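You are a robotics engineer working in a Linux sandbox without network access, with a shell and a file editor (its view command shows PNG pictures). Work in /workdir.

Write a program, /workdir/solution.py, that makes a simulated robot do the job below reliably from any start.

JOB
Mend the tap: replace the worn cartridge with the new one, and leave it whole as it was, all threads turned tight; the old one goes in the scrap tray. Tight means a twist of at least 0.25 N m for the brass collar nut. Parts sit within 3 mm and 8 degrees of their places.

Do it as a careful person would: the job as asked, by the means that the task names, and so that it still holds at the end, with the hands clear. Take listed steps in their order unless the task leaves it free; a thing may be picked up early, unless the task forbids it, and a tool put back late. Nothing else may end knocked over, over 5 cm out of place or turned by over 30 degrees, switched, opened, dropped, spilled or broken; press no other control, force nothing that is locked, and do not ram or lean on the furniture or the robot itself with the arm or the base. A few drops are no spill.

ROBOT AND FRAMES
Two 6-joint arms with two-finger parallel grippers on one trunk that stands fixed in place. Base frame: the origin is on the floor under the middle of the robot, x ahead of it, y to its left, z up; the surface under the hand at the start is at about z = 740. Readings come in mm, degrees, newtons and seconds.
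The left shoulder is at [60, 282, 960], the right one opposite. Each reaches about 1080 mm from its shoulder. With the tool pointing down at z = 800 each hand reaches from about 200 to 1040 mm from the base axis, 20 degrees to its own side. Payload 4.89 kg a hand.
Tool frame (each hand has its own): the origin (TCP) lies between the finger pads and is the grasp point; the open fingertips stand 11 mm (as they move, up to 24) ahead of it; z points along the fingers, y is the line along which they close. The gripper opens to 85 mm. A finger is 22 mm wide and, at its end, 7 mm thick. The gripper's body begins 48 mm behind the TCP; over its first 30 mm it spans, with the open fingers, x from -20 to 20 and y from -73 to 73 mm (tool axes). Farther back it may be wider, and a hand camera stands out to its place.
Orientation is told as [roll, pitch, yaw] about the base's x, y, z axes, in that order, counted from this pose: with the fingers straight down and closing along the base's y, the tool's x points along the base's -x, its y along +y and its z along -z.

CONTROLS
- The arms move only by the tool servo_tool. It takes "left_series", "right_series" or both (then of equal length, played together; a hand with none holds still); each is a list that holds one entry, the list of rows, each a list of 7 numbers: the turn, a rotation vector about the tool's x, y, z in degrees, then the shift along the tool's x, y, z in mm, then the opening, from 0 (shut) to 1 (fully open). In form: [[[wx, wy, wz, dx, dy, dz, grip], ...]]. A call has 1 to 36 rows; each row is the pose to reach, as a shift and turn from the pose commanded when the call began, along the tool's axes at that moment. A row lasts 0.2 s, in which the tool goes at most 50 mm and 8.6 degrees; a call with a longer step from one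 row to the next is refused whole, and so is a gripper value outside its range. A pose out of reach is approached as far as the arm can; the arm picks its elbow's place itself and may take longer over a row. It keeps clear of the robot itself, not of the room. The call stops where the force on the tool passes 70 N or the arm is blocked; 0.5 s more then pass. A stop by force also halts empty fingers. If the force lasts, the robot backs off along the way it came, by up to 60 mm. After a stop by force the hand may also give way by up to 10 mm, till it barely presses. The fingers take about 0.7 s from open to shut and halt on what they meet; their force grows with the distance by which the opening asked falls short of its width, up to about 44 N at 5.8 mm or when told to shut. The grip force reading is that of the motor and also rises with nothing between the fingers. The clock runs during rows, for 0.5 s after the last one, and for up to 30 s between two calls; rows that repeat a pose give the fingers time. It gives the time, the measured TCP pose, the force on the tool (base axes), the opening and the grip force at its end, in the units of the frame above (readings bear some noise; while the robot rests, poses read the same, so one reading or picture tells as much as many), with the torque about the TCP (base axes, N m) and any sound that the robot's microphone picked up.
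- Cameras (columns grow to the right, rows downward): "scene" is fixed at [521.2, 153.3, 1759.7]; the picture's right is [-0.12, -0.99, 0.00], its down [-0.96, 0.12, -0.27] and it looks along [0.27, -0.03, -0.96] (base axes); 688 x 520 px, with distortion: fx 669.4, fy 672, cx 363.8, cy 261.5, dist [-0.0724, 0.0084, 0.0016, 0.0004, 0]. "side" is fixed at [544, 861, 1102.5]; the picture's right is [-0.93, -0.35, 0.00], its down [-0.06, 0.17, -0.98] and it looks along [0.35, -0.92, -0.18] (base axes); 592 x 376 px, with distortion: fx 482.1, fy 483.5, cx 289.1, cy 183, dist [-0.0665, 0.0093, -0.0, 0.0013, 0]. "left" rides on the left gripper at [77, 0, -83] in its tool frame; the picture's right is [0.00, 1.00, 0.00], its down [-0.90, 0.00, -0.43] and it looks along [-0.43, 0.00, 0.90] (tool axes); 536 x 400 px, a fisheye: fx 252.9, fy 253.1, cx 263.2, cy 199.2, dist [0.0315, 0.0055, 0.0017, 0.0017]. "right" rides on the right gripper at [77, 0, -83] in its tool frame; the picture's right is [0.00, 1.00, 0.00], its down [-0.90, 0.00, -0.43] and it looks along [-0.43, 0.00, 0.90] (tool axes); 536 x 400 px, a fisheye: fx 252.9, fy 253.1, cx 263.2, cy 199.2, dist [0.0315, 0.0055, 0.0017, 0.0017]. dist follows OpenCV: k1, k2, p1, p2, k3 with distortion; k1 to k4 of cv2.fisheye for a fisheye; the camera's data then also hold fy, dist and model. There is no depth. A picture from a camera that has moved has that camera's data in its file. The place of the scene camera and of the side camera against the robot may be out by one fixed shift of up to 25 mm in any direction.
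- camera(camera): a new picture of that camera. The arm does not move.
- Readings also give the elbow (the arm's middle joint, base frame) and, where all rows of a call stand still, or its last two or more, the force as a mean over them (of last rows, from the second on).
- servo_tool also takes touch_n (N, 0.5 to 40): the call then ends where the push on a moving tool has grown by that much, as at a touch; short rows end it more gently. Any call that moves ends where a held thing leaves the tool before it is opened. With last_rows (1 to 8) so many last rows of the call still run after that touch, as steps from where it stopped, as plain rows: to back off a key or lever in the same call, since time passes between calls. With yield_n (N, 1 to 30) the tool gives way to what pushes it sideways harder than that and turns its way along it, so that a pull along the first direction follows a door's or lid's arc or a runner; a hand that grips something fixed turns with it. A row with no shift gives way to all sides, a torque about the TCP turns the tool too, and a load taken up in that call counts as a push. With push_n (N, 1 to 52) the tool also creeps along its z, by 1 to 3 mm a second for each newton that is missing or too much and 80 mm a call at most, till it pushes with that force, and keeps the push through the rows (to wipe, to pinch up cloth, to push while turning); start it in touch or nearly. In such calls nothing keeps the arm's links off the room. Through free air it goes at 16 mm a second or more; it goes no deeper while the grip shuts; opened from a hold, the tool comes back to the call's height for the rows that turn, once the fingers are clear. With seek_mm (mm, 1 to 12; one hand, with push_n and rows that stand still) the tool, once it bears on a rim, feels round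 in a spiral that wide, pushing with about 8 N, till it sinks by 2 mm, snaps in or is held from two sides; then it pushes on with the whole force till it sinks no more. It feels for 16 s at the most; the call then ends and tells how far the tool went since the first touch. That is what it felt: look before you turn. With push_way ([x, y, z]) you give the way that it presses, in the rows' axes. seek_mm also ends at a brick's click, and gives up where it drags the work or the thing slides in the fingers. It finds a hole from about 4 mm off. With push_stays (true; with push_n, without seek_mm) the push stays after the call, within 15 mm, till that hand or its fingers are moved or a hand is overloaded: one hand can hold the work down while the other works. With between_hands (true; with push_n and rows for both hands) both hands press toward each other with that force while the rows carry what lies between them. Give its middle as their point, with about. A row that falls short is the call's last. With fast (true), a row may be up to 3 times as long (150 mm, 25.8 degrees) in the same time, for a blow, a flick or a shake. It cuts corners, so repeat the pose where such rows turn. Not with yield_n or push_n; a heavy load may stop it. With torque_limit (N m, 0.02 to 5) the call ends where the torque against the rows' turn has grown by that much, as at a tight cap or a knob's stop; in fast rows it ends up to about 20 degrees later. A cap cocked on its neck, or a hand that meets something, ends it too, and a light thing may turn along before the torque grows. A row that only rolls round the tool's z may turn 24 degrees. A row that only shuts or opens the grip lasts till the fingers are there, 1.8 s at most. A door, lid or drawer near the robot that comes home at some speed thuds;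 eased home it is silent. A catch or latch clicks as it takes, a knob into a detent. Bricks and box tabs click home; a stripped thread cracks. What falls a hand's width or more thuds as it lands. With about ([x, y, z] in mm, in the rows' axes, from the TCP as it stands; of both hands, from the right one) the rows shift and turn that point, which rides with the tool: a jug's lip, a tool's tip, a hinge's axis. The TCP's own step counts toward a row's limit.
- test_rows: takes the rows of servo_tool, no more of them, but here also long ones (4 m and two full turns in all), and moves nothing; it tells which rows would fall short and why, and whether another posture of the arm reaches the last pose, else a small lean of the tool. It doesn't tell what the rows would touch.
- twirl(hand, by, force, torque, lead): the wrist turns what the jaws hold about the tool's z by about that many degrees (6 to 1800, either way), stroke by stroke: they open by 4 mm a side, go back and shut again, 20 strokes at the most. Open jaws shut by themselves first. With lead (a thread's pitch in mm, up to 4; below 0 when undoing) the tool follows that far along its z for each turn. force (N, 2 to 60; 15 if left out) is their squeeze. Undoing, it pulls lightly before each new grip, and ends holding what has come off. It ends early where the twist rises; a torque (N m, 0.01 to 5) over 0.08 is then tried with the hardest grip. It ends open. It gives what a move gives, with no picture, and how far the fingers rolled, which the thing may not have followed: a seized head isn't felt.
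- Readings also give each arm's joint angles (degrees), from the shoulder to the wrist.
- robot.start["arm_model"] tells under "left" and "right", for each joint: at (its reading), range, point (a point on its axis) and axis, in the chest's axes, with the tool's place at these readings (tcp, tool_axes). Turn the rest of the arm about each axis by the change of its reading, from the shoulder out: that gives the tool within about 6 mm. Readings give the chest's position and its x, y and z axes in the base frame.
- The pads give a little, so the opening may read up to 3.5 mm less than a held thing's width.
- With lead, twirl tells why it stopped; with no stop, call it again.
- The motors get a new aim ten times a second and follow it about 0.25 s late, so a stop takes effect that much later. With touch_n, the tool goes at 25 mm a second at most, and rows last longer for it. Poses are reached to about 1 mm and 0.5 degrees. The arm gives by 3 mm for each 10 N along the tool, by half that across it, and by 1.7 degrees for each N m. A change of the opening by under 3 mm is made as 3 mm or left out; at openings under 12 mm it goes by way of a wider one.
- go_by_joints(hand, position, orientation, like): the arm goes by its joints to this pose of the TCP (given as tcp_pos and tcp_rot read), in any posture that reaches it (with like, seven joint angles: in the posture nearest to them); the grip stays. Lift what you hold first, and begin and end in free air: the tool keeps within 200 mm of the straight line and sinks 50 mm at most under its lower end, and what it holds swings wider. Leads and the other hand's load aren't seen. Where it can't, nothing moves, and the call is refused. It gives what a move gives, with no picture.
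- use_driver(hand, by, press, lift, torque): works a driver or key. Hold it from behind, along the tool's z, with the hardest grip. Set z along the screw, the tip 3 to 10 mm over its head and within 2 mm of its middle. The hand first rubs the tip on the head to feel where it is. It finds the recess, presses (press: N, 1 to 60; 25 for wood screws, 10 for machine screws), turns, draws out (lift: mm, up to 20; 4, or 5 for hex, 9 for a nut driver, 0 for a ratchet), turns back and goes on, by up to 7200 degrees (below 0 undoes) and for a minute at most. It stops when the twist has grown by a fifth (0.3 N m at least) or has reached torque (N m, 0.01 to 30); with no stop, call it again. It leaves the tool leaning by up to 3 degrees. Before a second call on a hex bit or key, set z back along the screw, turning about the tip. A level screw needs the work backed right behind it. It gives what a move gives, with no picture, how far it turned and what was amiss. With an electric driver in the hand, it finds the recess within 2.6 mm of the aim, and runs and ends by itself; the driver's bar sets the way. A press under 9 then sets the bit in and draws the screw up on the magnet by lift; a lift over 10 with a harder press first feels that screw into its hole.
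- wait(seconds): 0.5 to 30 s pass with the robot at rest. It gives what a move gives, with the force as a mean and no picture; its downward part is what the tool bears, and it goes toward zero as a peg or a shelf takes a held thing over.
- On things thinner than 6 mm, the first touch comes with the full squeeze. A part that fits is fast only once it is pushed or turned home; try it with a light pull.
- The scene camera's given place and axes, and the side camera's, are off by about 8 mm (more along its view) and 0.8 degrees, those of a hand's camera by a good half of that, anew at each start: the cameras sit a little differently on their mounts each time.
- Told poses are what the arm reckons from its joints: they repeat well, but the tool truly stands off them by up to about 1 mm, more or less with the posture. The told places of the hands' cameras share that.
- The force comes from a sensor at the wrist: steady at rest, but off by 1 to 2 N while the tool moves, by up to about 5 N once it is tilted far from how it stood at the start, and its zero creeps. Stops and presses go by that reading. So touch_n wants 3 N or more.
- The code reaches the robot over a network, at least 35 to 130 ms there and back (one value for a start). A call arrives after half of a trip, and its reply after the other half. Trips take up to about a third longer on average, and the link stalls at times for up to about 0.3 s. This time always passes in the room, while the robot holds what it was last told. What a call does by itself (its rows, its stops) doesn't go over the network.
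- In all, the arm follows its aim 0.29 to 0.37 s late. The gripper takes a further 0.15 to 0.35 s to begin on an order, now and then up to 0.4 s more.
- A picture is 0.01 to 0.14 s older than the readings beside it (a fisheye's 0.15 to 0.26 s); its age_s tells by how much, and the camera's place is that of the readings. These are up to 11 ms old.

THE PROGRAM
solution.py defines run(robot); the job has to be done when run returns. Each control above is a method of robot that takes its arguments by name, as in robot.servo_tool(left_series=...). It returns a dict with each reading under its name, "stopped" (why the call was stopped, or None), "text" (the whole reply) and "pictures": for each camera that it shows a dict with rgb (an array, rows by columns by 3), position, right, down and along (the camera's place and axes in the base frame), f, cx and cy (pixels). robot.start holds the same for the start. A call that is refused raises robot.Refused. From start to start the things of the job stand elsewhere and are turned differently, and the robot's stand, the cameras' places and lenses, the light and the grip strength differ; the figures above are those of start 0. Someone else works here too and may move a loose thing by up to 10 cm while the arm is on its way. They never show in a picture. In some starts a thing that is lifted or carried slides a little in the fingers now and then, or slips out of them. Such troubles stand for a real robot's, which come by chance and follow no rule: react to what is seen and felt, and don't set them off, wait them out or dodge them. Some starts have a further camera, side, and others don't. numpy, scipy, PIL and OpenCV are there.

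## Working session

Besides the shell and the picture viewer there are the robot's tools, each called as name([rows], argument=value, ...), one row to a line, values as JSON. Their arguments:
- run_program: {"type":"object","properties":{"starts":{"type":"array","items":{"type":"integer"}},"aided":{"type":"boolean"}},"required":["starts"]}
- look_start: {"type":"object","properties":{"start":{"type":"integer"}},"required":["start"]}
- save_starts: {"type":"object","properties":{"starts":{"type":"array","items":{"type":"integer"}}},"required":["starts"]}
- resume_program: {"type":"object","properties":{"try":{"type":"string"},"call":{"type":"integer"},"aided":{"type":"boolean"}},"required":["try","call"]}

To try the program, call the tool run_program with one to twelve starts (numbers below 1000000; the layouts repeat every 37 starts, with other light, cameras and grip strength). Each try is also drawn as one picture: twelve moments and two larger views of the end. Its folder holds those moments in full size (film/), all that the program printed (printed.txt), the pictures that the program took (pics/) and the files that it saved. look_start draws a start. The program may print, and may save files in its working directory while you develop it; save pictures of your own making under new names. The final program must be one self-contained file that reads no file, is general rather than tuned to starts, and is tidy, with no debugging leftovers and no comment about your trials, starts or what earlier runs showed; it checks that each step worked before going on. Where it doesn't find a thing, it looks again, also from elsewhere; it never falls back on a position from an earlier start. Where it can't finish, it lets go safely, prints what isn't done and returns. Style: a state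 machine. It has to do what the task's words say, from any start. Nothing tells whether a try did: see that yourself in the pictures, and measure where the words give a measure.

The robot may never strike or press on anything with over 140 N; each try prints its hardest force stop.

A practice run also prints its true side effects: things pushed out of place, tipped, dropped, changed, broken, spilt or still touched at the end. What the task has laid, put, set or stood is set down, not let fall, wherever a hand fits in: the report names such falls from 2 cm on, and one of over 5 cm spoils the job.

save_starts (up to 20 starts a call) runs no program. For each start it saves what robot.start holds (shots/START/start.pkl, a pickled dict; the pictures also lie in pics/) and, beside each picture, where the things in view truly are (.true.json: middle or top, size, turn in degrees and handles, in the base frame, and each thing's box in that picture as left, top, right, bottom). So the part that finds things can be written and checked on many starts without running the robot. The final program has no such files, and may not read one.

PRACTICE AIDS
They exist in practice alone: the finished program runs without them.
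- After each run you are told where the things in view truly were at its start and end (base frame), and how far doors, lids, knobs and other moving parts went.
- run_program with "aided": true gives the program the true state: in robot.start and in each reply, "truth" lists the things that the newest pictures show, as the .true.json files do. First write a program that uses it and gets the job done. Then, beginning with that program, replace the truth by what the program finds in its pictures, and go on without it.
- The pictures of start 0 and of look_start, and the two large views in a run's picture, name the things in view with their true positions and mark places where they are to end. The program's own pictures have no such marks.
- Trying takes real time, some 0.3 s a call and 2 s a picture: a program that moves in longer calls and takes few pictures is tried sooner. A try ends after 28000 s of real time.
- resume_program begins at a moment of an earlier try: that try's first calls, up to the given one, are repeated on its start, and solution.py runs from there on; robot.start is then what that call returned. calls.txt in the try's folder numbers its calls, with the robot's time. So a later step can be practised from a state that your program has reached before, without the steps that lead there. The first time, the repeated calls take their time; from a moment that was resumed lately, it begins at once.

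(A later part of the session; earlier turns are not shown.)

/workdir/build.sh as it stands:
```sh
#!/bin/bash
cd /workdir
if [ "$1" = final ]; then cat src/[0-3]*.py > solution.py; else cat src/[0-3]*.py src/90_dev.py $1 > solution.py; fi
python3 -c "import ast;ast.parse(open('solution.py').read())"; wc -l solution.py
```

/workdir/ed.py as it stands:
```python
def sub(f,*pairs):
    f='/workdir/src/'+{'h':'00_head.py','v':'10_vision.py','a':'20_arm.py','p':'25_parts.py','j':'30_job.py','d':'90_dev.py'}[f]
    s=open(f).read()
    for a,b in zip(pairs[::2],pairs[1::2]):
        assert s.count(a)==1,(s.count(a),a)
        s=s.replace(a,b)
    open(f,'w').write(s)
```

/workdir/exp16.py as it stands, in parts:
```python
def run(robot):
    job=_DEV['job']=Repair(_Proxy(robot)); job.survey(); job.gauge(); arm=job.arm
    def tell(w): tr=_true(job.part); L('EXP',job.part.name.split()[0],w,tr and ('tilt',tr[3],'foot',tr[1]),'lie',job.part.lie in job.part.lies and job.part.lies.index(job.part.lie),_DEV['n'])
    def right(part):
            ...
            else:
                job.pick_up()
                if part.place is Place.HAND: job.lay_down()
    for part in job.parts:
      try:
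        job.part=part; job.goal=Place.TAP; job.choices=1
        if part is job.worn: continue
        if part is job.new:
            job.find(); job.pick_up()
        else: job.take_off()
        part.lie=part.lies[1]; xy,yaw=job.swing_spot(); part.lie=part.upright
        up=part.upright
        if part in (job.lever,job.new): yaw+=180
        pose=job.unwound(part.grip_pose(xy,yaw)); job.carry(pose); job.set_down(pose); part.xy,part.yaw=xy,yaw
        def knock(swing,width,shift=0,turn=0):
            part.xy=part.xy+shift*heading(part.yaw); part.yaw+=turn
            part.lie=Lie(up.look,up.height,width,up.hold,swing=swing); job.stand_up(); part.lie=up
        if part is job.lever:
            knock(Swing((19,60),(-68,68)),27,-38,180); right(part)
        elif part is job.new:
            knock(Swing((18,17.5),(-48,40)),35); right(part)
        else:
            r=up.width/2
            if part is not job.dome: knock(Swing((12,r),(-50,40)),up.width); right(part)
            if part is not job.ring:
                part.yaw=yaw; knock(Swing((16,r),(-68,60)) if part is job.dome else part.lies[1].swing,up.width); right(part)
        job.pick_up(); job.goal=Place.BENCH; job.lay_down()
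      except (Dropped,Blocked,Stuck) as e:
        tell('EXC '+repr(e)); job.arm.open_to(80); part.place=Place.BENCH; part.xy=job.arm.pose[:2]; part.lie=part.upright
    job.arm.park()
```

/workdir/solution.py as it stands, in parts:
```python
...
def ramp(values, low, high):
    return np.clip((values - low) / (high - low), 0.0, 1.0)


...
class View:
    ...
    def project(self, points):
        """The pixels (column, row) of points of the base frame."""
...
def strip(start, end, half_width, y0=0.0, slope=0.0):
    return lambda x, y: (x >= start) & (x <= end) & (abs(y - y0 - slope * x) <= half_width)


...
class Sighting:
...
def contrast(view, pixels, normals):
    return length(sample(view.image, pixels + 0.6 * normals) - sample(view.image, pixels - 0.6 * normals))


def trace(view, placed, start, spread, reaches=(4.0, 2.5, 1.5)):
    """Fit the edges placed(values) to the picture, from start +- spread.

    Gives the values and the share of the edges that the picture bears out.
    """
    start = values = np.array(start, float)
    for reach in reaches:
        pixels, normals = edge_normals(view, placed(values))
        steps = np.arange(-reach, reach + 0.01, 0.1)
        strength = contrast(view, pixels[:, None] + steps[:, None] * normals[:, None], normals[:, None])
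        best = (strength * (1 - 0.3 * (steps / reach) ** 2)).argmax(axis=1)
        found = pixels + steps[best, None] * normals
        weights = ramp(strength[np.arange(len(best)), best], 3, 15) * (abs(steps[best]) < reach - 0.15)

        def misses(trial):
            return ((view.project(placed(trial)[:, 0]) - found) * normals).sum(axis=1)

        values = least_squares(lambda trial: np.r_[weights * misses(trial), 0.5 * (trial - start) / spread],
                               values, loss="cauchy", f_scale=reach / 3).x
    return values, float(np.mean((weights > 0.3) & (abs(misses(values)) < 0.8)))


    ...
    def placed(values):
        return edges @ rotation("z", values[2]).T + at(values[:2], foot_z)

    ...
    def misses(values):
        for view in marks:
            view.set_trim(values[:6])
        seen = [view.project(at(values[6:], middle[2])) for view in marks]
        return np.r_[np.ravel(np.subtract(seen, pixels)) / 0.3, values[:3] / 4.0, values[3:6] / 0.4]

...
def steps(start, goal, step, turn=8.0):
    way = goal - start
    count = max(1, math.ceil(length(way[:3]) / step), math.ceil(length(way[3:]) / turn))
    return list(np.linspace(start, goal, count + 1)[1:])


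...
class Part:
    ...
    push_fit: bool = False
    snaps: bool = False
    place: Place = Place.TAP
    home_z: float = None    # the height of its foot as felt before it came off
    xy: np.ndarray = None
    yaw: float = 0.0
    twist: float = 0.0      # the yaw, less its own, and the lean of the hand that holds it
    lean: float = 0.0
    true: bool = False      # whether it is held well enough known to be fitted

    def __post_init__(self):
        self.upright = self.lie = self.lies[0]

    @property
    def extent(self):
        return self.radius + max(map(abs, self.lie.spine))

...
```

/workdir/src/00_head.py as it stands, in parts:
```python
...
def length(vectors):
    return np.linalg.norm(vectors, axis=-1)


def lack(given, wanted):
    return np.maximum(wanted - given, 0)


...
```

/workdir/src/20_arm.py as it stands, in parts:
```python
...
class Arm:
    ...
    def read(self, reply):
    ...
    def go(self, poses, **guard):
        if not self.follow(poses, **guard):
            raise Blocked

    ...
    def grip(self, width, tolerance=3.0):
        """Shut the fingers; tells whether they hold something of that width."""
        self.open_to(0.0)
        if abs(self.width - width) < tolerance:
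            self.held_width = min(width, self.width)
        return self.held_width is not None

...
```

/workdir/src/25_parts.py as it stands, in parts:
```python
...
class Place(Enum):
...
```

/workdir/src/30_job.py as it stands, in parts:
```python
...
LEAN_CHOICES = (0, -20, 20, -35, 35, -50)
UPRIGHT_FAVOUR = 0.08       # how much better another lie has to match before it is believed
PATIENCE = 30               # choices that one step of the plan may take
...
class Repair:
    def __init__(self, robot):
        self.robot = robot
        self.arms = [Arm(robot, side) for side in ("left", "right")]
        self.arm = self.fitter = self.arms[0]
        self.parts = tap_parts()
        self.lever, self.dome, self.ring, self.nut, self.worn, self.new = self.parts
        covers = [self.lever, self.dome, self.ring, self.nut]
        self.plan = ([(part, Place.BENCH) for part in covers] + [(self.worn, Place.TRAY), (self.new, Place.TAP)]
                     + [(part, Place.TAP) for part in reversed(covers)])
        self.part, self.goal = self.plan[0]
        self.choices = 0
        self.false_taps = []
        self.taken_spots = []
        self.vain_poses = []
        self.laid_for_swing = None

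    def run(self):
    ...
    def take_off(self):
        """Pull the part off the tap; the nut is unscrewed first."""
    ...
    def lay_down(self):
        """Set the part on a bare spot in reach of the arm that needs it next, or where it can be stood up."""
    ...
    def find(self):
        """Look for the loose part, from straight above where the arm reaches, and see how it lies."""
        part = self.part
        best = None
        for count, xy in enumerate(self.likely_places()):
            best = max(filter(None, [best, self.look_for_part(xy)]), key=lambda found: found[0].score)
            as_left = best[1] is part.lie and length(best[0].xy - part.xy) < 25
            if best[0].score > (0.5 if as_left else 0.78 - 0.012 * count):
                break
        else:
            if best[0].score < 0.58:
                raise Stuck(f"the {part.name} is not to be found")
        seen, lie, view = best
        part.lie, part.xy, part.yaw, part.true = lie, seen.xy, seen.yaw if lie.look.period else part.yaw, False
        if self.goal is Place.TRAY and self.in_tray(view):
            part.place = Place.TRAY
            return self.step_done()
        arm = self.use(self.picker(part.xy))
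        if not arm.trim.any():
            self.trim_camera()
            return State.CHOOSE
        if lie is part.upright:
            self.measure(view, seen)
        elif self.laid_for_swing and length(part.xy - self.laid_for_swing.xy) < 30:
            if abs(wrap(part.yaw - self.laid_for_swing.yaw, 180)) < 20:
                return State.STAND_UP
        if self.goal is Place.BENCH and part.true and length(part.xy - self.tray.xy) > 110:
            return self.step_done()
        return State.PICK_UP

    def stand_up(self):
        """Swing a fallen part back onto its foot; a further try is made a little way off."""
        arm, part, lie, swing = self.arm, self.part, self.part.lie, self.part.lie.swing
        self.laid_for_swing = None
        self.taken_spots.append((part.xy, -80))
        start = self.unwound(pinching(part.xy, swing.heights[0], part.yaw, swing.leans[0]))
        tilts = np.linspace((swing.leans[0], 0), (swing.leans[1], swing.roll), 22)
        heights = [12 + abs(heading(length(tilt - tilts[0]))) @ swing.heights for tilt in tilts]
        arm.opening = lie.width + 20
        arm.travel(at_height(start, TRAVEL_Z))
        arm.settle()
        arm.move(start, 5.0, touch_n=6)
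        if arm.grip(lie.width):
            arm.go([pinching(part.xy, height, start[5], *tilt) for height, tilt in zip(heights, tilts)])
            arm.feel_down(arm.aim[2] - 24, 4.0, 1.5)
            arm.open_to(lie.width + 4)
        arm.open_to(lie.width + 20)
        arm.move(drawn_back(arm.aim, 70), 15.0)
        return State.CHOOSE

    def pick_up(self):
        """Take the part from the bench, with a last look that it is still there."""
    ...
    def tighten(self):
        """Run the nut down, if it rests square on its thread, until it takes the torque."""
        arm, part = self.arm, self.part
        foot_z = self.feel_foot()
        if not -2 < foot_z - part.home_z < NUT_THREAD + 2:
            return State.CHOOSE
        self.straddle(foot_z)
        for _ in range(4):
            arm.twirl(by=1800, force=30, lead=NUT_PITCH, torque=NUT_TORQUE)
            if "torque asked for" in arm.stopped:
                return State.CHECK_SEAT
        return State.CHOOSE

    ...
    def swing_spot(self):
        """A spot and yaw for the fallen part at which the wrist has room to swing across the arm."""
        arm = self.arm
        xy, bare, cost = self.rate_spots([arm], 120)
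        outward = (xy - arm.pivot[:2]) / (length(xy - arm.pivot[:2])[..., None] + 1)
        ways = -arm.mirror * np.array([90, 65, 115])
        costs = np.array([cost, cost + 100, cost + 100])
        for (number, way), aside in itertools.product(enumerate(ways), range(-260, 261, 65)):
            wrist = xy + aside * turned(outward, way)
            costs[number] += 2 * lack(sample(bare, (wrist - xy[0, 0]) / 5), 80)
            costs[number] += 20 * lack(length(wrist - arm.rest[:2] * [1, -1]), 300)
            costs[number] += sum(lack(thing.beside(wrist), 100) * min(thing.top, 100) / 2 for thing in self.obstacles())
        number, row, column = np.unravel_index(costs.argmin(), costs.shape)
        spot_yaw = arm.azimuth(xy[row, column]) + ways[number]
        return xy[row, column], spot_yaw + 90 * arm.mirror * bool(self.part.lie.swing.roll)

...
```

```bash
cd /workdir && python3 - <<'E'
from ed import sub
sub('j','''        ways = -arm.mirror * np.array([90, 65, 115])
''','''        ways = -arm.mirror * np.array(SWING_WAYS)
''','''            costs[number] += 20 * lack(length(wrist - arm.rest[:2] * [1, -1]), 300)
''','''            costs[number] += 20 * lack(length(wrist - arm.rest[:2] * [1, -1]), 300)
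            costs[number] += 200 * lack(850, length(wrist - arm.pivot[:2]))
''','''self.laid_for_swing.yaw, 180)) < 20:''','''self.laid_for_swing.yaw, 180)) < 12:''',
'''UPRIGHT_FAVOUR = 0.08''','''SWING_WAYS = (65, 50, 78)   # yaws off the arm's line at which a far leaning hand clears its own wrist
UPRIGHT_FAVOUR = 0.08''',
'''        if arm.grip(lie.width):
            arm.go([pinching''','''        if arm.pose[2] < start[2] + 6 and arm.grip(lie.width):
            arm.go([pinching''')
s=open('exp16.py').read()
s=s.replace("        job.pick_up(); job.goal=Place.BENCH; job.lay_down()","""        for _ in range(4):
            job.pick_up()
            if part.place is Place.HAND: break
            job.find()
        job.goal=Place.BENCH; job.lay_down()""").replace("            job.find(); job.pick_up()\n","            while part.place is not Place.HAND: job.find(); job.pick_up()\n")
open('exp16.py','w').write(s)
E
./build.sh exp16.py
```

```text
1469 solution.py
```

run_program(starts=[1,2,13,34,21,25,14,8], aided=true)

```text
start 1: the program ran to its end; ended at 892 s after 368 calls; force stops 0; side effects: none; picture: runs/031_start1/film.png
truly, at the start (base frame, mm): new cartridge middle [736.0, -120.0, 775.0], turned -109.0 degrees; chrome dome cover middle [777.0, 50.0, 844.0], turned -98.0 degrees; chrome tap lever middle [746.0, 55.0, 875.0], turned -98.0 degrees; scrap tray inside top [606.0, -44.0, 744.0], turned -55.0 degrees; scrap tray middle [606.0, -44.0, 751.0], turned -55.0 degrees
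truly, at the end (base frame, mm): new cartridge middle [436.0, 75.0, 775.0], turned -97.0 degrees; red stop ring middle [852.0, 355.0, 744.0], turned 81.0 degrees; brass collar nut middle [537.0, 280.0, 748.0], turned 14.0 degrees; chrome dome cover middle [542.0, 150.0, 756.0], turned -99.0 degrees; chrome tap lever middle [687.0, 229.0, 754.0], turned -98.0 degrees; worn cartridge middle [776.0, 51.0, 841.0], turned -98.0 degrees; scrap tray inside top [606.0, -44.0, 744.0], turned -55.0 degrees

start 2: the program ran to its end; ended at 866 s after 367 calls; force stops 0; side effects: none; picture: runs/031_start2/film.png
truly, at the start (base frame, mm): new cartridge middle [588.0, -63.0, 775.0], turned 8.0 degrees; chrome dome cover middle [756.0, 66.0, 844.0], turned -101.0 degrees; chrome tap lever middle [725.0, 72.0, 875.0], turned -101.0 degrees; scrap tray inside top [718.0, -126.0, 744.0], turned 17.0 degrees; scrap tray middle [718.0, -126.0, 751.0], turned 17.0 degrees
truly, at the end (base frame, mm): new cartridge middle [780.0, 336.0, 775.0], turned -99.0 degrees; red stop ring middle [840.0, 231.0, 744.0], turned 79.0 degrees; brass collar nut middle [566.0, 256.0, 748.0], turned 12.0 degrees; chrome dome cover middle [696.0, 241.0, 756.0], turned -99.0 degrees; chrome tap lever middle [540.0, 73.0, 754.0], turned -103.0 degrees; worn cartridge middle [754.0, 67.0, 841.0], turned -101.0 degrees; scrap tray inside top [718.0, -126.0, 744.0], turned 17.0 degrees

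start 13: the program ran to its end; ended at 843 s after 370 calls; force stops 0; side effects: none; picture: runs/031_start13/film.png
truly, at the start (base frame, mm): new cartridge middle [737.0, 114.0, 775.0], turned 66.0 degrees; chrome dome cover middle [723.0, 278.0, 844.0], turned -85.0 degrees; chrome tap lever middle [692.0, 276.0, 875.0], turned -85.0 degrees; scrap tray inside top [652.0, -77.0, 744.0], turned -57.0 degrees; scrap tray middle [652.0, -77.0, 751.0], turned -57.0 degrees
truly, at the end (base frame, mm): new cartridge middle [747.0, 549.0, 775.0], turned -85.0 degrees; red stop ring middle [809.0, 443.0, 744.0], turned 94.0 degrees; brass collar nut middle [543.0, 409.0, 748.0], turned 11.0 degrees; chrome dome cover middle [663.0, 453.0, 756.0], turned -87.0 degrees; chrome tap lever middle [517.0, 216.0, 754.0], turned -86.0 degrees; worn cartridge middle [722.0, 278.0, 841.0], turned -85.0 degrees; scrap tray inside top [652.0, -77.0, 744.0], turned -57.0 degrees

start 34: the program ran to its end; ended at 942 s after 404 calls; force stops 0; side effects: none; picture: runs/031_start34/film.png
truly, at the start (base frame, mm): new cartridge middle [766.0, -232.0, 775.0], turned 123.0 degrees; chrome dome cover middle [748.0, -73.0, 844.0], turned -102.0 degrees; chrome tap lever middle [717.0, -67.0, 875.0], turned -102.0 degrees; scrap tray inside top [642.0, -359.0, 744.0], turned -73.0 degrees; scrap tray middle [642.0, -359.0, 751.0], turned -73.0 degrees
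truly, at the end (base frame, mm):

start 21: the program ran to its end; ended at 888 s after 377 calls; force stops 0; side effects: none; picture: runs/031_start21/film.png
truly, at the start (base frame, mm): new cartridge middle [816.0, -49.0, 775.0], turned -12.0 degrees; chrome dome cover middle [820.0, 68.0, 844.0], turned -98.0 degrees; chrome tap lever middle [788.0, 72.0, 875.0], turned -98.0 degrees; scrap tray inside top [700.0, -164.0, 744.0], turned 96.0 degrees; scrap tray middle [700.0, -164.0, 751.0], turned 96.0 degrees
truly, at the end (base frame, mm): new cartridge middle [734.0, 368.0, 775.0], turned -98.0 degrees; red stop ring middle [860.0, 323.0, 744.0], turned 68.0 degrees; brass collar nut middle [629.0, 257.0, 748.0], turned 22.0 degrees; chrome dome cover middle [759.0, 243.0, 756.0], turned -99.0 degrees; chrome tap lever middle [604.0, 72.0, 754.0], turned -99.0 degrees; worn cartridge middle [819.0, 69.0, 842.0], turned -98.0 degrees; scrap tray inside top [700.0, -164.0, 744.0], turned 96.0 degrees

start 25: the program ran to its end; ended at 852 s after 370 calls; force stops 0; side effects: none; picture: runs/031_start25/film.png
truly, at the start (base frame, mm): new cartridge middle [881.0, 63.0, 775.0], turned 34.0 degrees; chrome dome cover middle [899.0, 217.0, 844.0], turned -86.0 degrees; chrome tap lever middle [868.0, 214.0, 875.0], turned -86.0 degrees; scrap tray inside top [701.0, 81.0, 744.0], turned 108.0 degrees; scrap tray middle [701.0, 81.0, 751.0], turned 108.0 degrees
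truly, at the end (base frame, mm): new cartridge middle [573.0, -214.0, 775.0], turned -86.0 degrees; red stop ring middle [564.0, 236.0, 744.0], turned 92.0 degrees; brass collar nut middle [659.0, -124.0, 748.0], turned 45.0 degrees; chrome dome cover middle [684.0, 286.0, 756.0], turned -127.0 degrees; chrome tap lever middle [808.0, 389.0, 754.0], turned -85.0 degrees; worn cartridge middle [897.0, 217.0, 841.0], turned -86.0 degrees; scrap tray inside top [701.0, 81.0, 744.0], turned 108.0 degrees

start 14: the program ran to its end; ended at 931 s after 405 calls; force stops 0; side effects: none; picture: runs/031_start14/film.png
truly, at the start (base frame, mm): new cartridge middle [889.0, -335.0, 775.0], turned -114.0 degrees; chrome dome cover middle [877.0, -142.0, 844.0], turned -104.0 degrees; chrome tap lever middle [847.0, -134.0, 875.0], turned -104.0 degrees; scrap tray inside top [705.0, -223.0, 744.0], turned 110.0 degrees
truly, at the end (base frame, mm):

start 8: the program ran to its end; ended at 851 s after 357 calls; force stops 0; side effects: none; picture: runs/031_start8/film.png
truly, at the start (base frame, mm): new cartridge middle [511.0, 259.0, 775.0], turned -56.0 degrees; chrome dome cover middle [683.0, 330.0, 844.0], turned -79.0 degrees; chrome tap lever middle [652.0, 324.0, 875.0], turned -79.0 degrees; scrap tray inside top [737.0, 3.0, 744.0], turned -55.0 degrees; scrap tray middle [737.0, 3.0, 751.0], turned -55.0 degrees
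truly, at the end (base frame, mm): new cartridge middle [478.0, 708.0, 775.0], turned 60.0 degrees; red stop ring middle [597.0, 165.0, 744.0], turned 101.0 degrees; brass collar nut middle [633.0, 802.0, 748.0], turned 123.0 degrees; chrome dome cover middle [683.0, 515.0, 756.0], turned -69.0 degrees; chrome tap lever middle [476.0, 385.0, 754.0], turned -80.0 degrees; worn cartridge middle [681.0, 330.0, 841.0], turned -79.0 degrees; scrap tray inside top [737.0, 3.0, 744.0], turned -55.0 degrees
```

```bash
cd /workdir && for s in 1 2 13 34 21 25 14 8; do echo "-- $s"; grep EXP runs/031_start$s/log.txt | cut -c5-80 | sed "s/found //; s/('tilt', //; s/, 'foot'.*)//" | tr '\n' ';'; echo; done; grep -l leant runs/031*/log.txt
```

```text
-- 1
lever STAND_UP 177 lie 1 54;lever PICK_UP 0 lie 0 67;dome STAND_UP 180 lie 1 110;dome PICK_UP 0 lie 0 123;stop STAND_UP 90 lie 1 166;stop PICK_UP 0 lie 0 179;collar STAND_UP 90 lie 2 253;collar PICK_UP 0 lie 0 266;collar STAND_UP None lie 1 279;collar PICK_UP 0 lie 0 292;new STAND_UP 84 lie 1 339;new PICK_UP 0 lie 0 352;
-- 2
lever STAND_UP 177 lie 1 55;lever PICK_UP 0 lie 0 68;dome STAND_UP 180 lie 1 111;dome PICK_UP 0 lie 0 124;stop STAND_UP 90 lie 1 167;stop PICK_UP 0 lie 0 180;collar STAND_UP 90 lie 2 253;collar PICK_UP 0 lie 0 266;collar STAND_UP 180 lie 1 279;collar PICK_UP 0 lie 0 292;new STAND_UP 84 lie 1 338;new PICK_UP 0 lie 0 351;
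-- 13
lever STAND_UP 177 lie 1 54;lever PICK_UP 0 lie 0 67;dome STAND_UP 180 lie 1 110;dome PICK_UP 0 lie 0 123;stop STAND_UP 90 lie 1 166;stop PICK_UP 0 lie 0 179;collar STAND_UP 90 lie 2 253;collar PICK_UP 0 lie 0 266;collar STAND_UP None lie 1 279;collar PICK_UP 0 lie 0 295;new STAND_UP 84 lie 1 341;new PICK_UP 0 lie 0 354;
-- 34
lever STAND_UP 177 lie 1 55;lever PICK_UP 0 lie 0 71;dome STAND_UP 180 lie 1 114;dome PICK_UP 0 lie 0 127;stop STAND_UP 90 lie 1 171;stop PICK_UP 180 lie 0 184;collar STAND_UP 90 lie 2 252;collar STAND_UP 180 lie 1 265;collar PICK_UP 0 lie 0 278;collar PICK_UP None lie 1 294;collar STAND_UP None lie 1 312;collar PICK_UP 0 lie 0 328;new STAND_UP 84 lie 1 375;new PICK_UP 0 lie 0 388;
-- 21
lever STAND_UP 177 lie 1 54;lever PICK_UP 0 lie 0 67;dome STAND_UP None lie 1 113;dome PICK_UP 0 lie 0 129;stop STAND_UP 90 lie 1 172;stop PICK_UP 0 lie 0 185;collar STAND_UP 90 lie 2 259;collar PICK_UP 0 lie 0 272;collar STAND_UP None lie 1 285;collar PICK_UP 0 lie 0 301;new STAND_UP 84 lie 1 348;new PICK_UP 0 lie 0 361;
-- 25
lever STAND_UP 177 lie 1 54;lever PICK_UP 0 lie 0 67;dome STAND_UP 180 lie 1 110;dome PICK_UP 0 lie 0 126;stop STAND_UP 90 lie 1 169;stop PICK_UP 0 lie 0 182;collar STAND_UP 90 lie 2 256;collar PICK_UP 0 lie 0 269;collar STAND_UP 180 lie 1 282;collar PICK_UP 0 lie 0 295;new STAND_UP 84 lie 1 341;new PICK_UP 0 lie 0 354;
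-- 14
lever STAND_UP 177 lie 1 54;lever PICK_UP 0 lie 0 77;dome STAND_UP 180 lie 1 120;dome PICK_UP 0 lie 0 136;stop STAND_UP 90 lie 1 179;stop PICK_UP None lie 0 192;collar STAND_UP 90 lie 2 266;collar STAND_UP 180 lie 1 279;collar PICK_UP 0 lie 0 292;collar STAND_UP None lie 1 305;collar PICK_UP 0 lie 0 318;new STAND_UP None lie 1 375;new PICK_UP None lie 0 388;
-- 8
lever STAND_UP 177 lie 1 92;lever PICK_UP 0 lie 0 105;dome STAND_UP 180 lie 1 148;dome PICK_UP 0 lie 0 164;stop STAND_UP 90 lie 1 207;stop PICK_UP 0 lie 0 220;collar STAND_UP 90 lie 2 294;collar EXC Dropped() 180 lie 2 299;new STAND_UP 84 lie 1 332;new PICK_UP 0 lie 0 345;new EXC Dropped() 1 lie 0 354;
```

```bash
cd /workdir && python3 - <<'E'
import re
from ed import sub
for f in ('src/30_job.py',):
    s=open(f).read(); s=re.sub(r'part\.true\b','part.measured',s); open(f,'w').write(s)
sub('p','''    true: bool = False      # whether it is held well enough known to be fitted''','''    measured: bool = False  # whether its place is known well enough for it to be fitted''')
sub('v','''        steps = np.arange(-reach, reach + 0.01, 0.1)
        strength = contrast(view, pixels[:, None] + steps[:, None] * normals[:, None], normals[:, None])
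        best = (strength * (1 - 0.3 * (steps / reach) ** 2)).argmax(axis=1)
        found = pixels + steps[best, None] * normals
        weights = ramp(strength[np.arange(len(best)), best], 3, 15) * (abs(steps[best]) < reach - 0.15)
''','''        offsets = np.arange(-reach, reach + 0.01, 0.1)
        strength = contrast(view, pixels[:, None] + offsets[:, None] * normals[:, None], normals[:, None])
        best = (strength * (1 - 0.3 * (offsets / reach) ** 2)).argmax(axis=1)
        found = pixels + offsets[best, None] * normals
        weights = ramp(strength[np.arange(len(best)), best], 3, 15) * (abs(offsets[best]) < reach - 0.15)
''')
sub('j','''        self.choices = 0
        self.false_taps = []
        self.taken_spots = []
        self.vain_poses = []
        self.laid_for_swing = None
''','''        self.scene = self.tap = self.tray = self.leaflet = None
        self.choices = 0            # made for the present step of the plan
        self.false_taps = []        # places that looked like the tap from afar only
        self.taken_spots = []       # (place, radius) where nothing more is to be laid down
        self.vain_poses = []        # from which the part in turn could not be taken
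        self.laid_for_swing = None  # where the fallen part was put to be stood up
''')
for f in ('00_head','10_vision','20_arm','25_parts','30_job'):
    p='src/%s.py'%f; s=open(p).read().strip('\n')
    open(p,'w').write(('' if f=='00_head' else '\n\n')+s+'\n')
E
./build.sh final; cat > tmp/lint.py <<'E'
import ast,re,collections
s=open('/workdir/solution.py').read(); t=ast.parse(s)
print('long',[i+1 for i,l in enumerate(s.split('\n')) if len(l)>120]); print('blank3', [s[:m.start()].count('\n') for m in re.finditer(r'\n{4,}',s)], 'trail',re.findall(r' +\n',s))
loads=collections.Counter(); stores=set()
for n in ast.walk(t):
    if isinstance(n,ast.Name): (loads.update([n.id]) if isinstance(n.ctx,ast.Load) else stores.add(n.id))
    elif isinstance(n,ast.Attribute): (loads.update([n.attr]) if isinstance(n.ctx,ast.Load) else stores.add(n.attr))
    elif isinstance(n,(ast.FunctionDef,ast.ClassDef)): stores.add(n.name)
    elif isinstance(n,ast.alias): stores.add((n.asname or n.name).split('.')[0])
print('unused',sorted(x for x in stores if not loads[x]))
for f in ast.walk(t):
    if isinstance(f,ast.FunctionDef):
        l={n.id for n in ast.walk(f) if isinstance(n,ast.Name) and isinstance(n.ctx,ast.Load)}
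        st={n.id for n in ast.walk(f) if isinstance(n,ast.Name) and not isinstance(n.ctx,ast.Load)}|{a.arg for a in f.args.args}
        u=st-l-{'_','self'}
        if u: print(f.name,u)
for c in re.findall(r'classes\["([^"]+)"\] =',s)+['red','pink','blue','brass','not red','not pink','not blue','not warm']: print(c,s.count('"%s"'%c),end='; ')
E
python3 tmp/lint.py; grep -n -i "truth\|trial\|start [0-9]\|debug\|open(" solution.py
```

```text
1353 solution.py
long []
blank3 [] trail []
unused ['_', '__init__', '__post_init__']
lay_down {'arm'}
warm 12; white 2; grey 10; brown 3; bench 10; red dot 2; blue dot 2; plain 4; red 6; pink 3; blue 5; brass 6; not red 1; not pink 4; not blue 1; not warm 7; 311:        def misses(trial):
312:            return ((view.project(placed(trial)[:, 0]) - found) * normals).sum(axis=1)
314:        values = least_squares(lambda trial: np.r_[weights * misses(trial), 0.5 * (trial - start) / spread],
```

```bash
cd /workdir && python3 - <<'E'
from ed import sub
sub('j','''        arm, part = self.arm, self.part
        fallen = part.lie''','''        part = self.part
        fallen = part.lie''',
'''"""Take the part from the bench, with a last look that it is still there."""''',
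'''"""Take the part from the bench.

        A last look tells whether it is still there; every third try goes without, as the hand may hide it.
        """''')
sub('v','''        def misses(trial):
            return ((view.project(placed(trial)[:, 0])''','''        def misses(guess):
            return ((view.project(placed(guess)[:, 0])''','''lambda trial: np.r_[weights * misses(trial), 0.5 * (trial - start)''','''lambda guess: np.r_[weights * misses(guess), 0.5 * (guess - start)''')
E
./build.sh final; python3 tmp/lint.py | head -3; cp solution.py tmp/final_v1.py
```

```text
1356 solution.py
long []
blank3 [] trail []
unused ['_', '__init__', '__post_init__']
```

run_program(starts=[100,101,102,103,104,105,106,107,108,109,110,111])

```text
start 100: the program ran to its end; ended at 670 s after 284 calls; force stops 0; side effects: none; picture: runs/032_start100/film.png
truly, at the start (base frame, mm): new cartridge middle [822.0, -119.0, 775.0], turned 12.0 degrees; chrome dome cover middle [756.0, 10.0, 844.0], turned -94.0 degrees; chrome tap lever middle [725.0, 12.0, 875.0], turned -94.0 degrees; scrap tray inside top [525.0, -42.0, 744.0], turned -132.0 degrees; scrap tray middle [525.0, -42.0, 751.0], turned -132.0 degrees
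truly, at the end (base frame, mm): new cartridge middle [755.0, 10.0, 841.0], turned -93.0 degrees; chrome dome cover middle [756.0, 10.0, 844.0], turned -94.0 degrees; chrome tap lever middle [725.0, 13.0, 876.0], turned -95.0 degrees; worn cartridge middle [524.0, -39.0, 779.0], turned -50.0 degrees; scrap tray inside top [525.0, -42.0, 744.0], turned -132.0 degrees
The tap is mended.

start 101: the program ran to its end; ended at 794 s after 351 calls; force stops 0; side effects: none; picture: runs/032_start101/film.png
truly, at the start (base frame, mm): new cartridge middle [615.0, 206.0, 775.0], turned 28.0 degrees; chrome dome cover middle [758.0, 240.0, 844.0], turned -84.0 degrees; chrome tap lever middle [727.0, 237.0, 875.0], turned -84.0 degrees; scrap tray inside top [814.0, -71.0, 744.0], turned -92.0 degrees
truly, at the end (base frame, mm): new cartridge middle [757.0, 240.0, 841.0], turned -85.0 degrees; chrome dome cover middle [758.0, 240.0, 844.0], turned -84.0 degrees; chrome tap lever middle [728.0, 238.0, 876.0], turned -85.0 degrees; worn cartridge middle [814.0, -65.0, 779.0], turned -123.0 degrees; scrap tray inside top [814.0, -71.0, 744.0], turned -92.0 degrees
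The lever slipped out of the fingers.
The collar nut slipped out of the fingers.
The tap is mended.

start 102: the program ran to its end; ended at 654 s after 288 calls; force stops 0; side effects: none; picture: runs/032_start102/film.png
truly, at the start (base frame, mm): new cartridge middle [668.0, 116.0, 775.0], turned -107.0 degrees; chrome dome cover middle [745.0, 279.0, 844.0], turned -80.0 degrees; chrome tap lever middle [714.0, 274.0, 875.0], turned -80.0 degrees; scrap tray inside top [781.0, 1.0, 744.0], turned -86.0 degrees
truly, at the end (base frame, mm): new cartridge middle [744.0, 279.0, 841.0], turned -81.0 degrees; chrome dome cover middle [745.0, 279.0, 844.0], turned -80.0 degrees; chrome tap lever middle [714.0, 274.0, 875.0], turned -80.0 degrees; worn cartridge middle [780.0, 4.0, 779.0], turned -120.0 degrees; scrap tray inside top [781.0, 1.0, 744.0], turned -86.0 degrees
The tap is mended.

start 103: the program ran to its end; ended at 666 s after 289 calls; force stops 0; side effects: none; picture: runs/032_start103/film.png
truly, at the start (base frame, mm): new cartridge middle [737.0, 122.0, 775.0], turned 147.0 degrees; chrome dome cover middle [889.0, 100.0, 844.0], turned -92.0 degrees; chrome tap lever middle [857.0, 102.0, 875.0], turned -92.0 degrees; scrap tray inside top [814.0, -112.0, 744.0], turned -75.0 degrees; scrap tray middle [814.0, -112.0, 751.0], turned -75.0 degrees
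truly, at the end (base frame, mm): new cartridge middle [888.0, 100.0, 841.0], turned -92.0 degrees; chrome dome cover middle [889.0, 100.0, 844.0], turned -92.0 degrees; chrome tap lever middle [858.0, 102.0, 875.0], turned -94.0 degrees; worn cartridge middle [800.0, -100.0, 779.0], turned -125.0 degrees; scrap tray inside top [814.0, -112.0, 744.0], turned -75.0 degrees
The tap is mended.

start 104: the program ran to its end; ended at 679 s after 301 calls; force stops 1, the hardest at 70 N; side effects: none; picture: runs/032_start104/film.png
truly, at the start (base frame, mm): new cartridge middle [552.0, -5.0, 775.0], turned 47.0 degrees; chrome dome cover middle [772.0, 108.0, 844.0], turned -93.0 degrees; chrome tap lever middle [740.0, 110.0, 875.0], turned -93.0 degrees; scrap tray inside top [758.0, -92.0, 744.0], turned -83.0 degrees; scrap tray middle [758.0, -92.0, 751.0], turned -83.0 degrees
truly, at the end (base frame, mm): new cartridge middle [771.0, 108.0, 841.0], turned -92.0 degrees; chrome dome cover middle [772.0, 108.0, 844.0], turned -94.0 degrees; chrome tap lever middle [741.0, 110.0, 875.0], turned -94.0 degrees; worn cartridge middle [759.0, -89.0, 779.0], turned -126.0 degrees; scrap tray inside top [758.0, -92.0, 744.0], turned -83.0 degrees
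The tap is mended.

start 105: the program ran to its end; ended at 803 s after 358 calls; force stops 0; side effects: none; picture: runs/032_start105/film.png
truly, at the start (base frame, mm): new cartridge middle [720.0, 121.0, 775.0], turned 97.0 degrees; chrome dome cover middle [837.0, 116.0, 844.0], turned -102.0 degrees; chrome tap lever middle [806.0, 123.0, 875.0], turned -102.0 degrees; scrap tray inside top [763.0, -127.0, 744.0], turned 54.0 degrees; scrap tray middle [763.0, -127.0, 751.0], turned 54.0 degrees
truly, at the end (base frame, mm): new cartridge middle [835.0, 117.0, 841.0], turned -104.0 degrees; chrome dome cover middle [837.0, 116.0, 844.0], turned -102.0 degrees; chrome tap lever middle [806.0, 123.0, 875.0], turned -101.0 degrees; worn cartridge middle [763.0, -123.0, 779.0], turned -128.0 degrees; scrap tray inside top [763.0, -127.0, 744.0], turned 54.0 degrees
The new cartridge slipped out of the fingers.
The new cartridge slipped out of the fingers.
The tap is mended.

start 106: the program ran to its end; ended at 664 s after 288 calls; force stops 0; side effects: none; picture: runs/032_start106/film.png
truly, at the start (base frame, mm): new cartridge middle [640.0, 223.0, 775.0], turned -113.0 degrees; chrome dome cover middle [863.0, 230.0, 844.0], turned -89.0 degrees; chrome tap lever middle [832.0, 230.0, 875.0], turned -89.0 degrees; scrap tray inside top [790.0, -52.0, 744.0], turned 126.0 degrees; scrap tray middle [790.0, -52.0, 751.0], turned 126.0 degrees
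truly, at the end (base frame, mm): new cartridge middle [862.0, 230.0, 841.0], turned -89.0 degrees; chrome dome cover middle [863.0, 230.0, 844.0], turned -89.0 degrees; chrome tap lever middle [832.0, 229.0, 875.0], turned -88.0 degrees; worn cartridge middle [790.0, -51.0, 779.0], turned -123.0 degrees; scrap tray inside top [790.0, -52.0, 744.0], turned 126.0 degrees
The tap is mended.

start 107: the program ran to its end; ended at 699 s after 310 calls; force stops 0; side effects: none; picture: runs/032_start107/film.png
truly, at the start (base frame, mm): new cartridge middle [625.0, 165.0, 775.0], turned 163.0 degrees; chrome dome cover middle [815.0, 357.0, 844.0], turned -79.0 degrees; chrome tap lever middle [784.0, 351.0, 875.0], turned -79.0 degrees; scrap tray inside top [857.0, 165.0, 744.0], turned -173.0 degrees
truly, at the end (base frame, mm): new cartridge middle [814.0, 357.0, 841.0], turned -79.0 degrees; chrome dome cover middle [815.0, 357.0, 844.0], turned -79.0 degrees; chrome tap lever middle [784.0, 351.0, 875.0], turned -79.0 degrees; worn cartridge middle [858.0, 169.0, 779.0], turned -107.0 degrees; scrap tray inside top [857.0, 165.0, 744.0], turned -173.0 degrees
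The tap is mended.

start 108: the program ran to its end; ended at 653 s after 277 calls; force stops 0; side effects: none; picture: runs/032_start108/film.png
truly, at the start (base frame, mm): new cartridge middle [766.0, -232.0, 775.0], turned 123.0 degrees; chrome dome cover middle [748.0, -73.0, 844.0], turned -102.0 degrees; chrome tap lever middle [717.0, -67.0, 875.0], turned -102.0 degrees; scrap tray inside top [642.0, -359.0, 744.0], turned -73.0 degrees; scrap tray middle [642.0, -359.0, 751.0], turned -73.0 degrees
truly, at the end (base frame, mm): new cartridge middle [747.0, -73.0, 841.0], turned -101.0 degrees; chrome dome cover middle [748.0, -73.0, 844.0], turned -102.0 degrees; chrome tap lever middle [717.0, -67.0, 875.0], turned -102.0 degrees; worn cartridge middle [642.0, -355.0, 779.0], turned -84.0 degrees; scrap tray inside top [642.0, -359.0, 744.0], turned -73.0 degrees; scrap tray middle [642.0, -359.0, 751.0], turned -73.0 degrees
The tap is mended.

start 109: the program ran to its end; ended at 760 s after 335 calls; force stops 1, the hardest at 70 N; side effects: none; picture: runs/032_start109/film.png
truly, at the start (base frame, mm): new cartridge middle [655.0, 130.0, 775.0], turned -1.0 degrees; chrome dome cover middle [718.0, 291.0, 844.0], turned -82.0 degrees; chrome tap lever middle [687.0, 287.0, 875.0], turned -82.0 degrees; scrap tray inside top [697.0, -18.0, 744.0], turned -42.0 degrees
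truly, at the end (base frame, mm): new cartridge middle [717.0, 291.0, 841.0], turned -81.0 degrees; chrome dome cover middle [718.0, 291.0, 844.0], turned -82.0 degrees; chrome tap lever middle [687.0, 286.0, 875.0], turned -81.0 degrees; worn cartridge middle [699.0, -17.0, 779.0], turned -124.0 degrees; scrap tray inside top [697.0, -18.0, 744.0], turned -42.0 degrees
The lever slipped out of the fingers.
The tap is mended.

start 110: the program ran to its end; ended at 789 s after 341 calls; force stops 0; side effects: none; picture: runs/032_start110/film.png
truly, at the start (base frame, mm): new cartridge middle [632.0, -31.0, 775.0], turned 52.0 degrees; chrome dome cover middle [860.0, 71.0, 844.0], turned -98.0 degrees; chrome tap lever middle [829.0, 75.0, 875.0], turned -98.0 degrees; scrap tray inside top [871.0, -284.0, 744.0], turned -97.0 degrees; scrap tray middle [871.0, -284.0, 751.0], turned -97.0 degrees
truly, at the end (base frame, mm): new cartridge middle [859.0, 71.0, 841.0], turned -97.0 degrees; chrome dome cover middle [860.0, 71.0, 844.0], turned -98.0 degrees; chrome tap lever middle [829.0, 75.0, 875.0], turned -99.0 degrees; worn cartridge middle [871.0, -282.0, 779.0], turned -110.0 degrees; scrap tray inside top [871.0, -284.0, 744.0], turned -97.0 degrees
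The tap is mended.

start 111: the program ran to its end; ended at 683 s after 291 calls; force stops 0; side effects: none; picture: runs/032_start111/film.png
truly, at the start (base frame, mm): new cartridge middle [776.0, 62.0, 775.0], turned 113.0 degrees; chrome dome cover middle [840.0, 199.0, 844.0], turned -83.0 degrees; chrome tap lever middle [808.0, 195.0, 875.0], turned -83.0 degrees; scrap tray inside top [860.0, -129.0, 744.0], turned -95.0 degrees
truly, at the end (base frame, mm): new cartridge middle [839.0, 199.0, 841.0], turned -84.0 degrees; chrome dome cover middle [840.0, 199.0, 844.0], turned -84.0 degrees; chrome tap lever middle [808.0, 196.0, 875.0], turned -84.0 degrees; worn cartridge middle [847.0, -116.0, 779.0], turned -124.0 degrees; scrap tray inside top [860.0, -129.0, 744.0], turned -95.0 degrees
The tap is mended.
```

```bash
cd /workdir && for s in 100 101 102 106; do echo "-- $s"; tail -26 runs/032_start$s/calls.txt | awk '{printf "%s:%.1f ", substr($4,1,2), $2-p; p=$2}'; echo; done; ls runs/032_start100 runs/032_start100/film | tr '\n' ' '; echo; for d in runs/025_start*; do echo $d $(tail -22 $d/log.txt | grep -o "heard.*\|feel_foot [0-9.]\{5\}\|push_n" | tr '\n' ' ') $(grep -m1 -o "feel_foot [0-9.]\{5\}" $d/log.txt) $(tail -3 $d/log.txt | grep -o "tilt.*foot[0-9]*" | tail -1); done
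```

```text
-- 100
se:626.1 go:0.9 se:1.0 se:4.2 se:2.7 se:2.8 se:1.2 se:0.9 go:0.9 se:1.6 se:2.9 se:0.9 go:1.0 se:1.5 se:0.9 se:3.5 se:1.8 se:0.9 se:0.9 go:1.0 se:0.9 se:3.1 se:1.6 se:1.5 se:1.8 se:3.9 
-- 101
se:742.3 ca:0.1 se:7.7 go:0.9 se:4.5 se:2.2 se:0.9 ca:0.0 se:2.3 se:2.1 se:1.2 se:4.7 go:0.9 se:0.8 se:4.1 se:3.3 se:1.4 se:0.9 se:0.8 go:0.9 se:1.4 se:3.0 se:0.9 se:1.8 se:1.7 se:3.2 
-- 102
se:612.6 go:0.9 se:0.9 se:4.2 se:2.7 se:2.4 se:1.1 se:1.0 go:0.9 se:1.5 se:2.7 se:1.0 go:0.9 se:1.5 se:0.9 se:3.5 se:1.8 se:0.9 se:1.0 go:0.9 se:0.9 se:2.8 se:0.9 se:1.4 se:1.7 se:2.9 
-- 106
se:620.1 go:1.0 se:1.0 se:4.3 se:2.7 se:2.4 se:1.1 se:0.9 go:1.0 se:1.8 se:2.9 se:1.0 go:0.9 se:1.8 se:0.9 se:3.5 se:1.7 se:1.0 se:0.9 go:1.0 se:0.9 se:3.0 se:1.0 se:1.5 se:1.7 se:3.7 
runs/032_start100: calls.txt film film.png pics printed.txt solution.py  runs/032_start100/film: 00_0s.png 01_18s.png 02_44s.png 03_79s.png 04_105s.png 05_137s.png 06_177s.png 07_225s.png 08_283s.png 09_444s.png 10_566s.png 11_670s.png 
runs/025_start1 feel_foot 861.3 tilt180 foot740
runs/025_start10 heard': 'snap'} feel_foot 860.6 feel_foot 860.6 tilt0 foot861
runs/025_start14 feel_foot 862.6 push_n heard': 'snap'} feel_foot 861.5 feel_foot 861.6 tilt0 foot861
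runs/025_start15 feel_foot 862.1 push_n heard': 'snap'} heard': 'pop'} heard': 'snap'} feel_foot 861.3 feel_foot 861.1 tilt0 foot861
runs/025_start2 feel_foot 861.8 tilt180 foot740
runs/025_start30 feel_foot 863.1 push_n heard': 'snap'} feel_foot 862.1 feel_foot 861.8 tilt0 foot861
runs/025_start4 feel_foot 862.9 push_n heard': 'snap'} feel_foot 861.6 feel_foot 861.8 tilt0 foot861
runs/025_start42 heard': 'snap'} feel_foot 861.3 feel_foot 861.3 tilt0 foot861
runs/025_start5 feel_foot 863.1 push_n heard': 'snap'} feel_foot 862.1 feel_foot 862.1 tilt0 foot861
runs/025_start7 feel_foot 863.0 push_n heard': 'snap'} feel_foot 861.9 feel_foot 862.0 tilt0 foot861
runs/025_start8 heard': 'snap'} feel_foot 861.4 feel_foot 861.1 tilt0 foot861
runs/025_start9 feel_foot 863.3 push_n heard': 'snap'} feel_foot 862.0 feel_foot 862.1 tilt0 foot861
```

View /workdir/runs/032_start100/film.png

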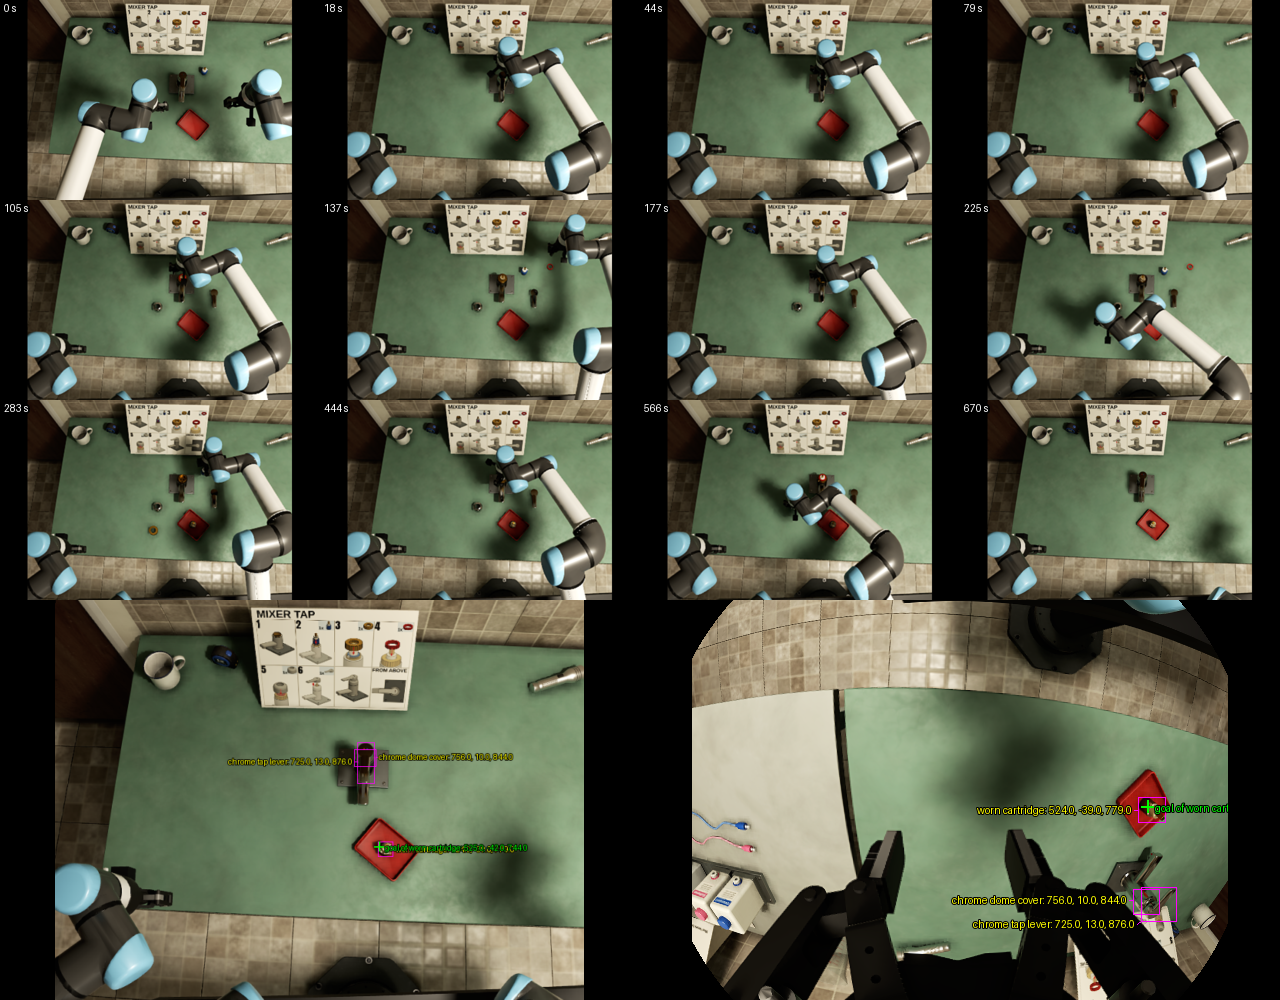

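```bash
cd /workdir && ./build.sh && cat > tmp/sum.sh <<'E'
#!/bin/bash
# short summary of a batch
for d in /workdir/runs/$1_start*; do
 echo "${d##*_start}: $(grep STATES $d/log.txt | sed 's/STATES *survey gauge //; s/take_off(\([a-z]*\)) lay_down //g; s/take_off(worn) scrap find(worn) //; s/find(\([a-z]*\)) pick_up fit \(tighten \)\?check_seat /\1+ /g; s/withdraw//') | Tq $(grep twirl $d/log.txt | tail -1 | grep -o 'Tz [-0-9.]*\|[0-9.]* N m' | tr '\n' ' ') $(grep -c leant $d/log.txt)"
done
E
chmod +x tmp/sum.sh
```

```text
1429 solution.py
```

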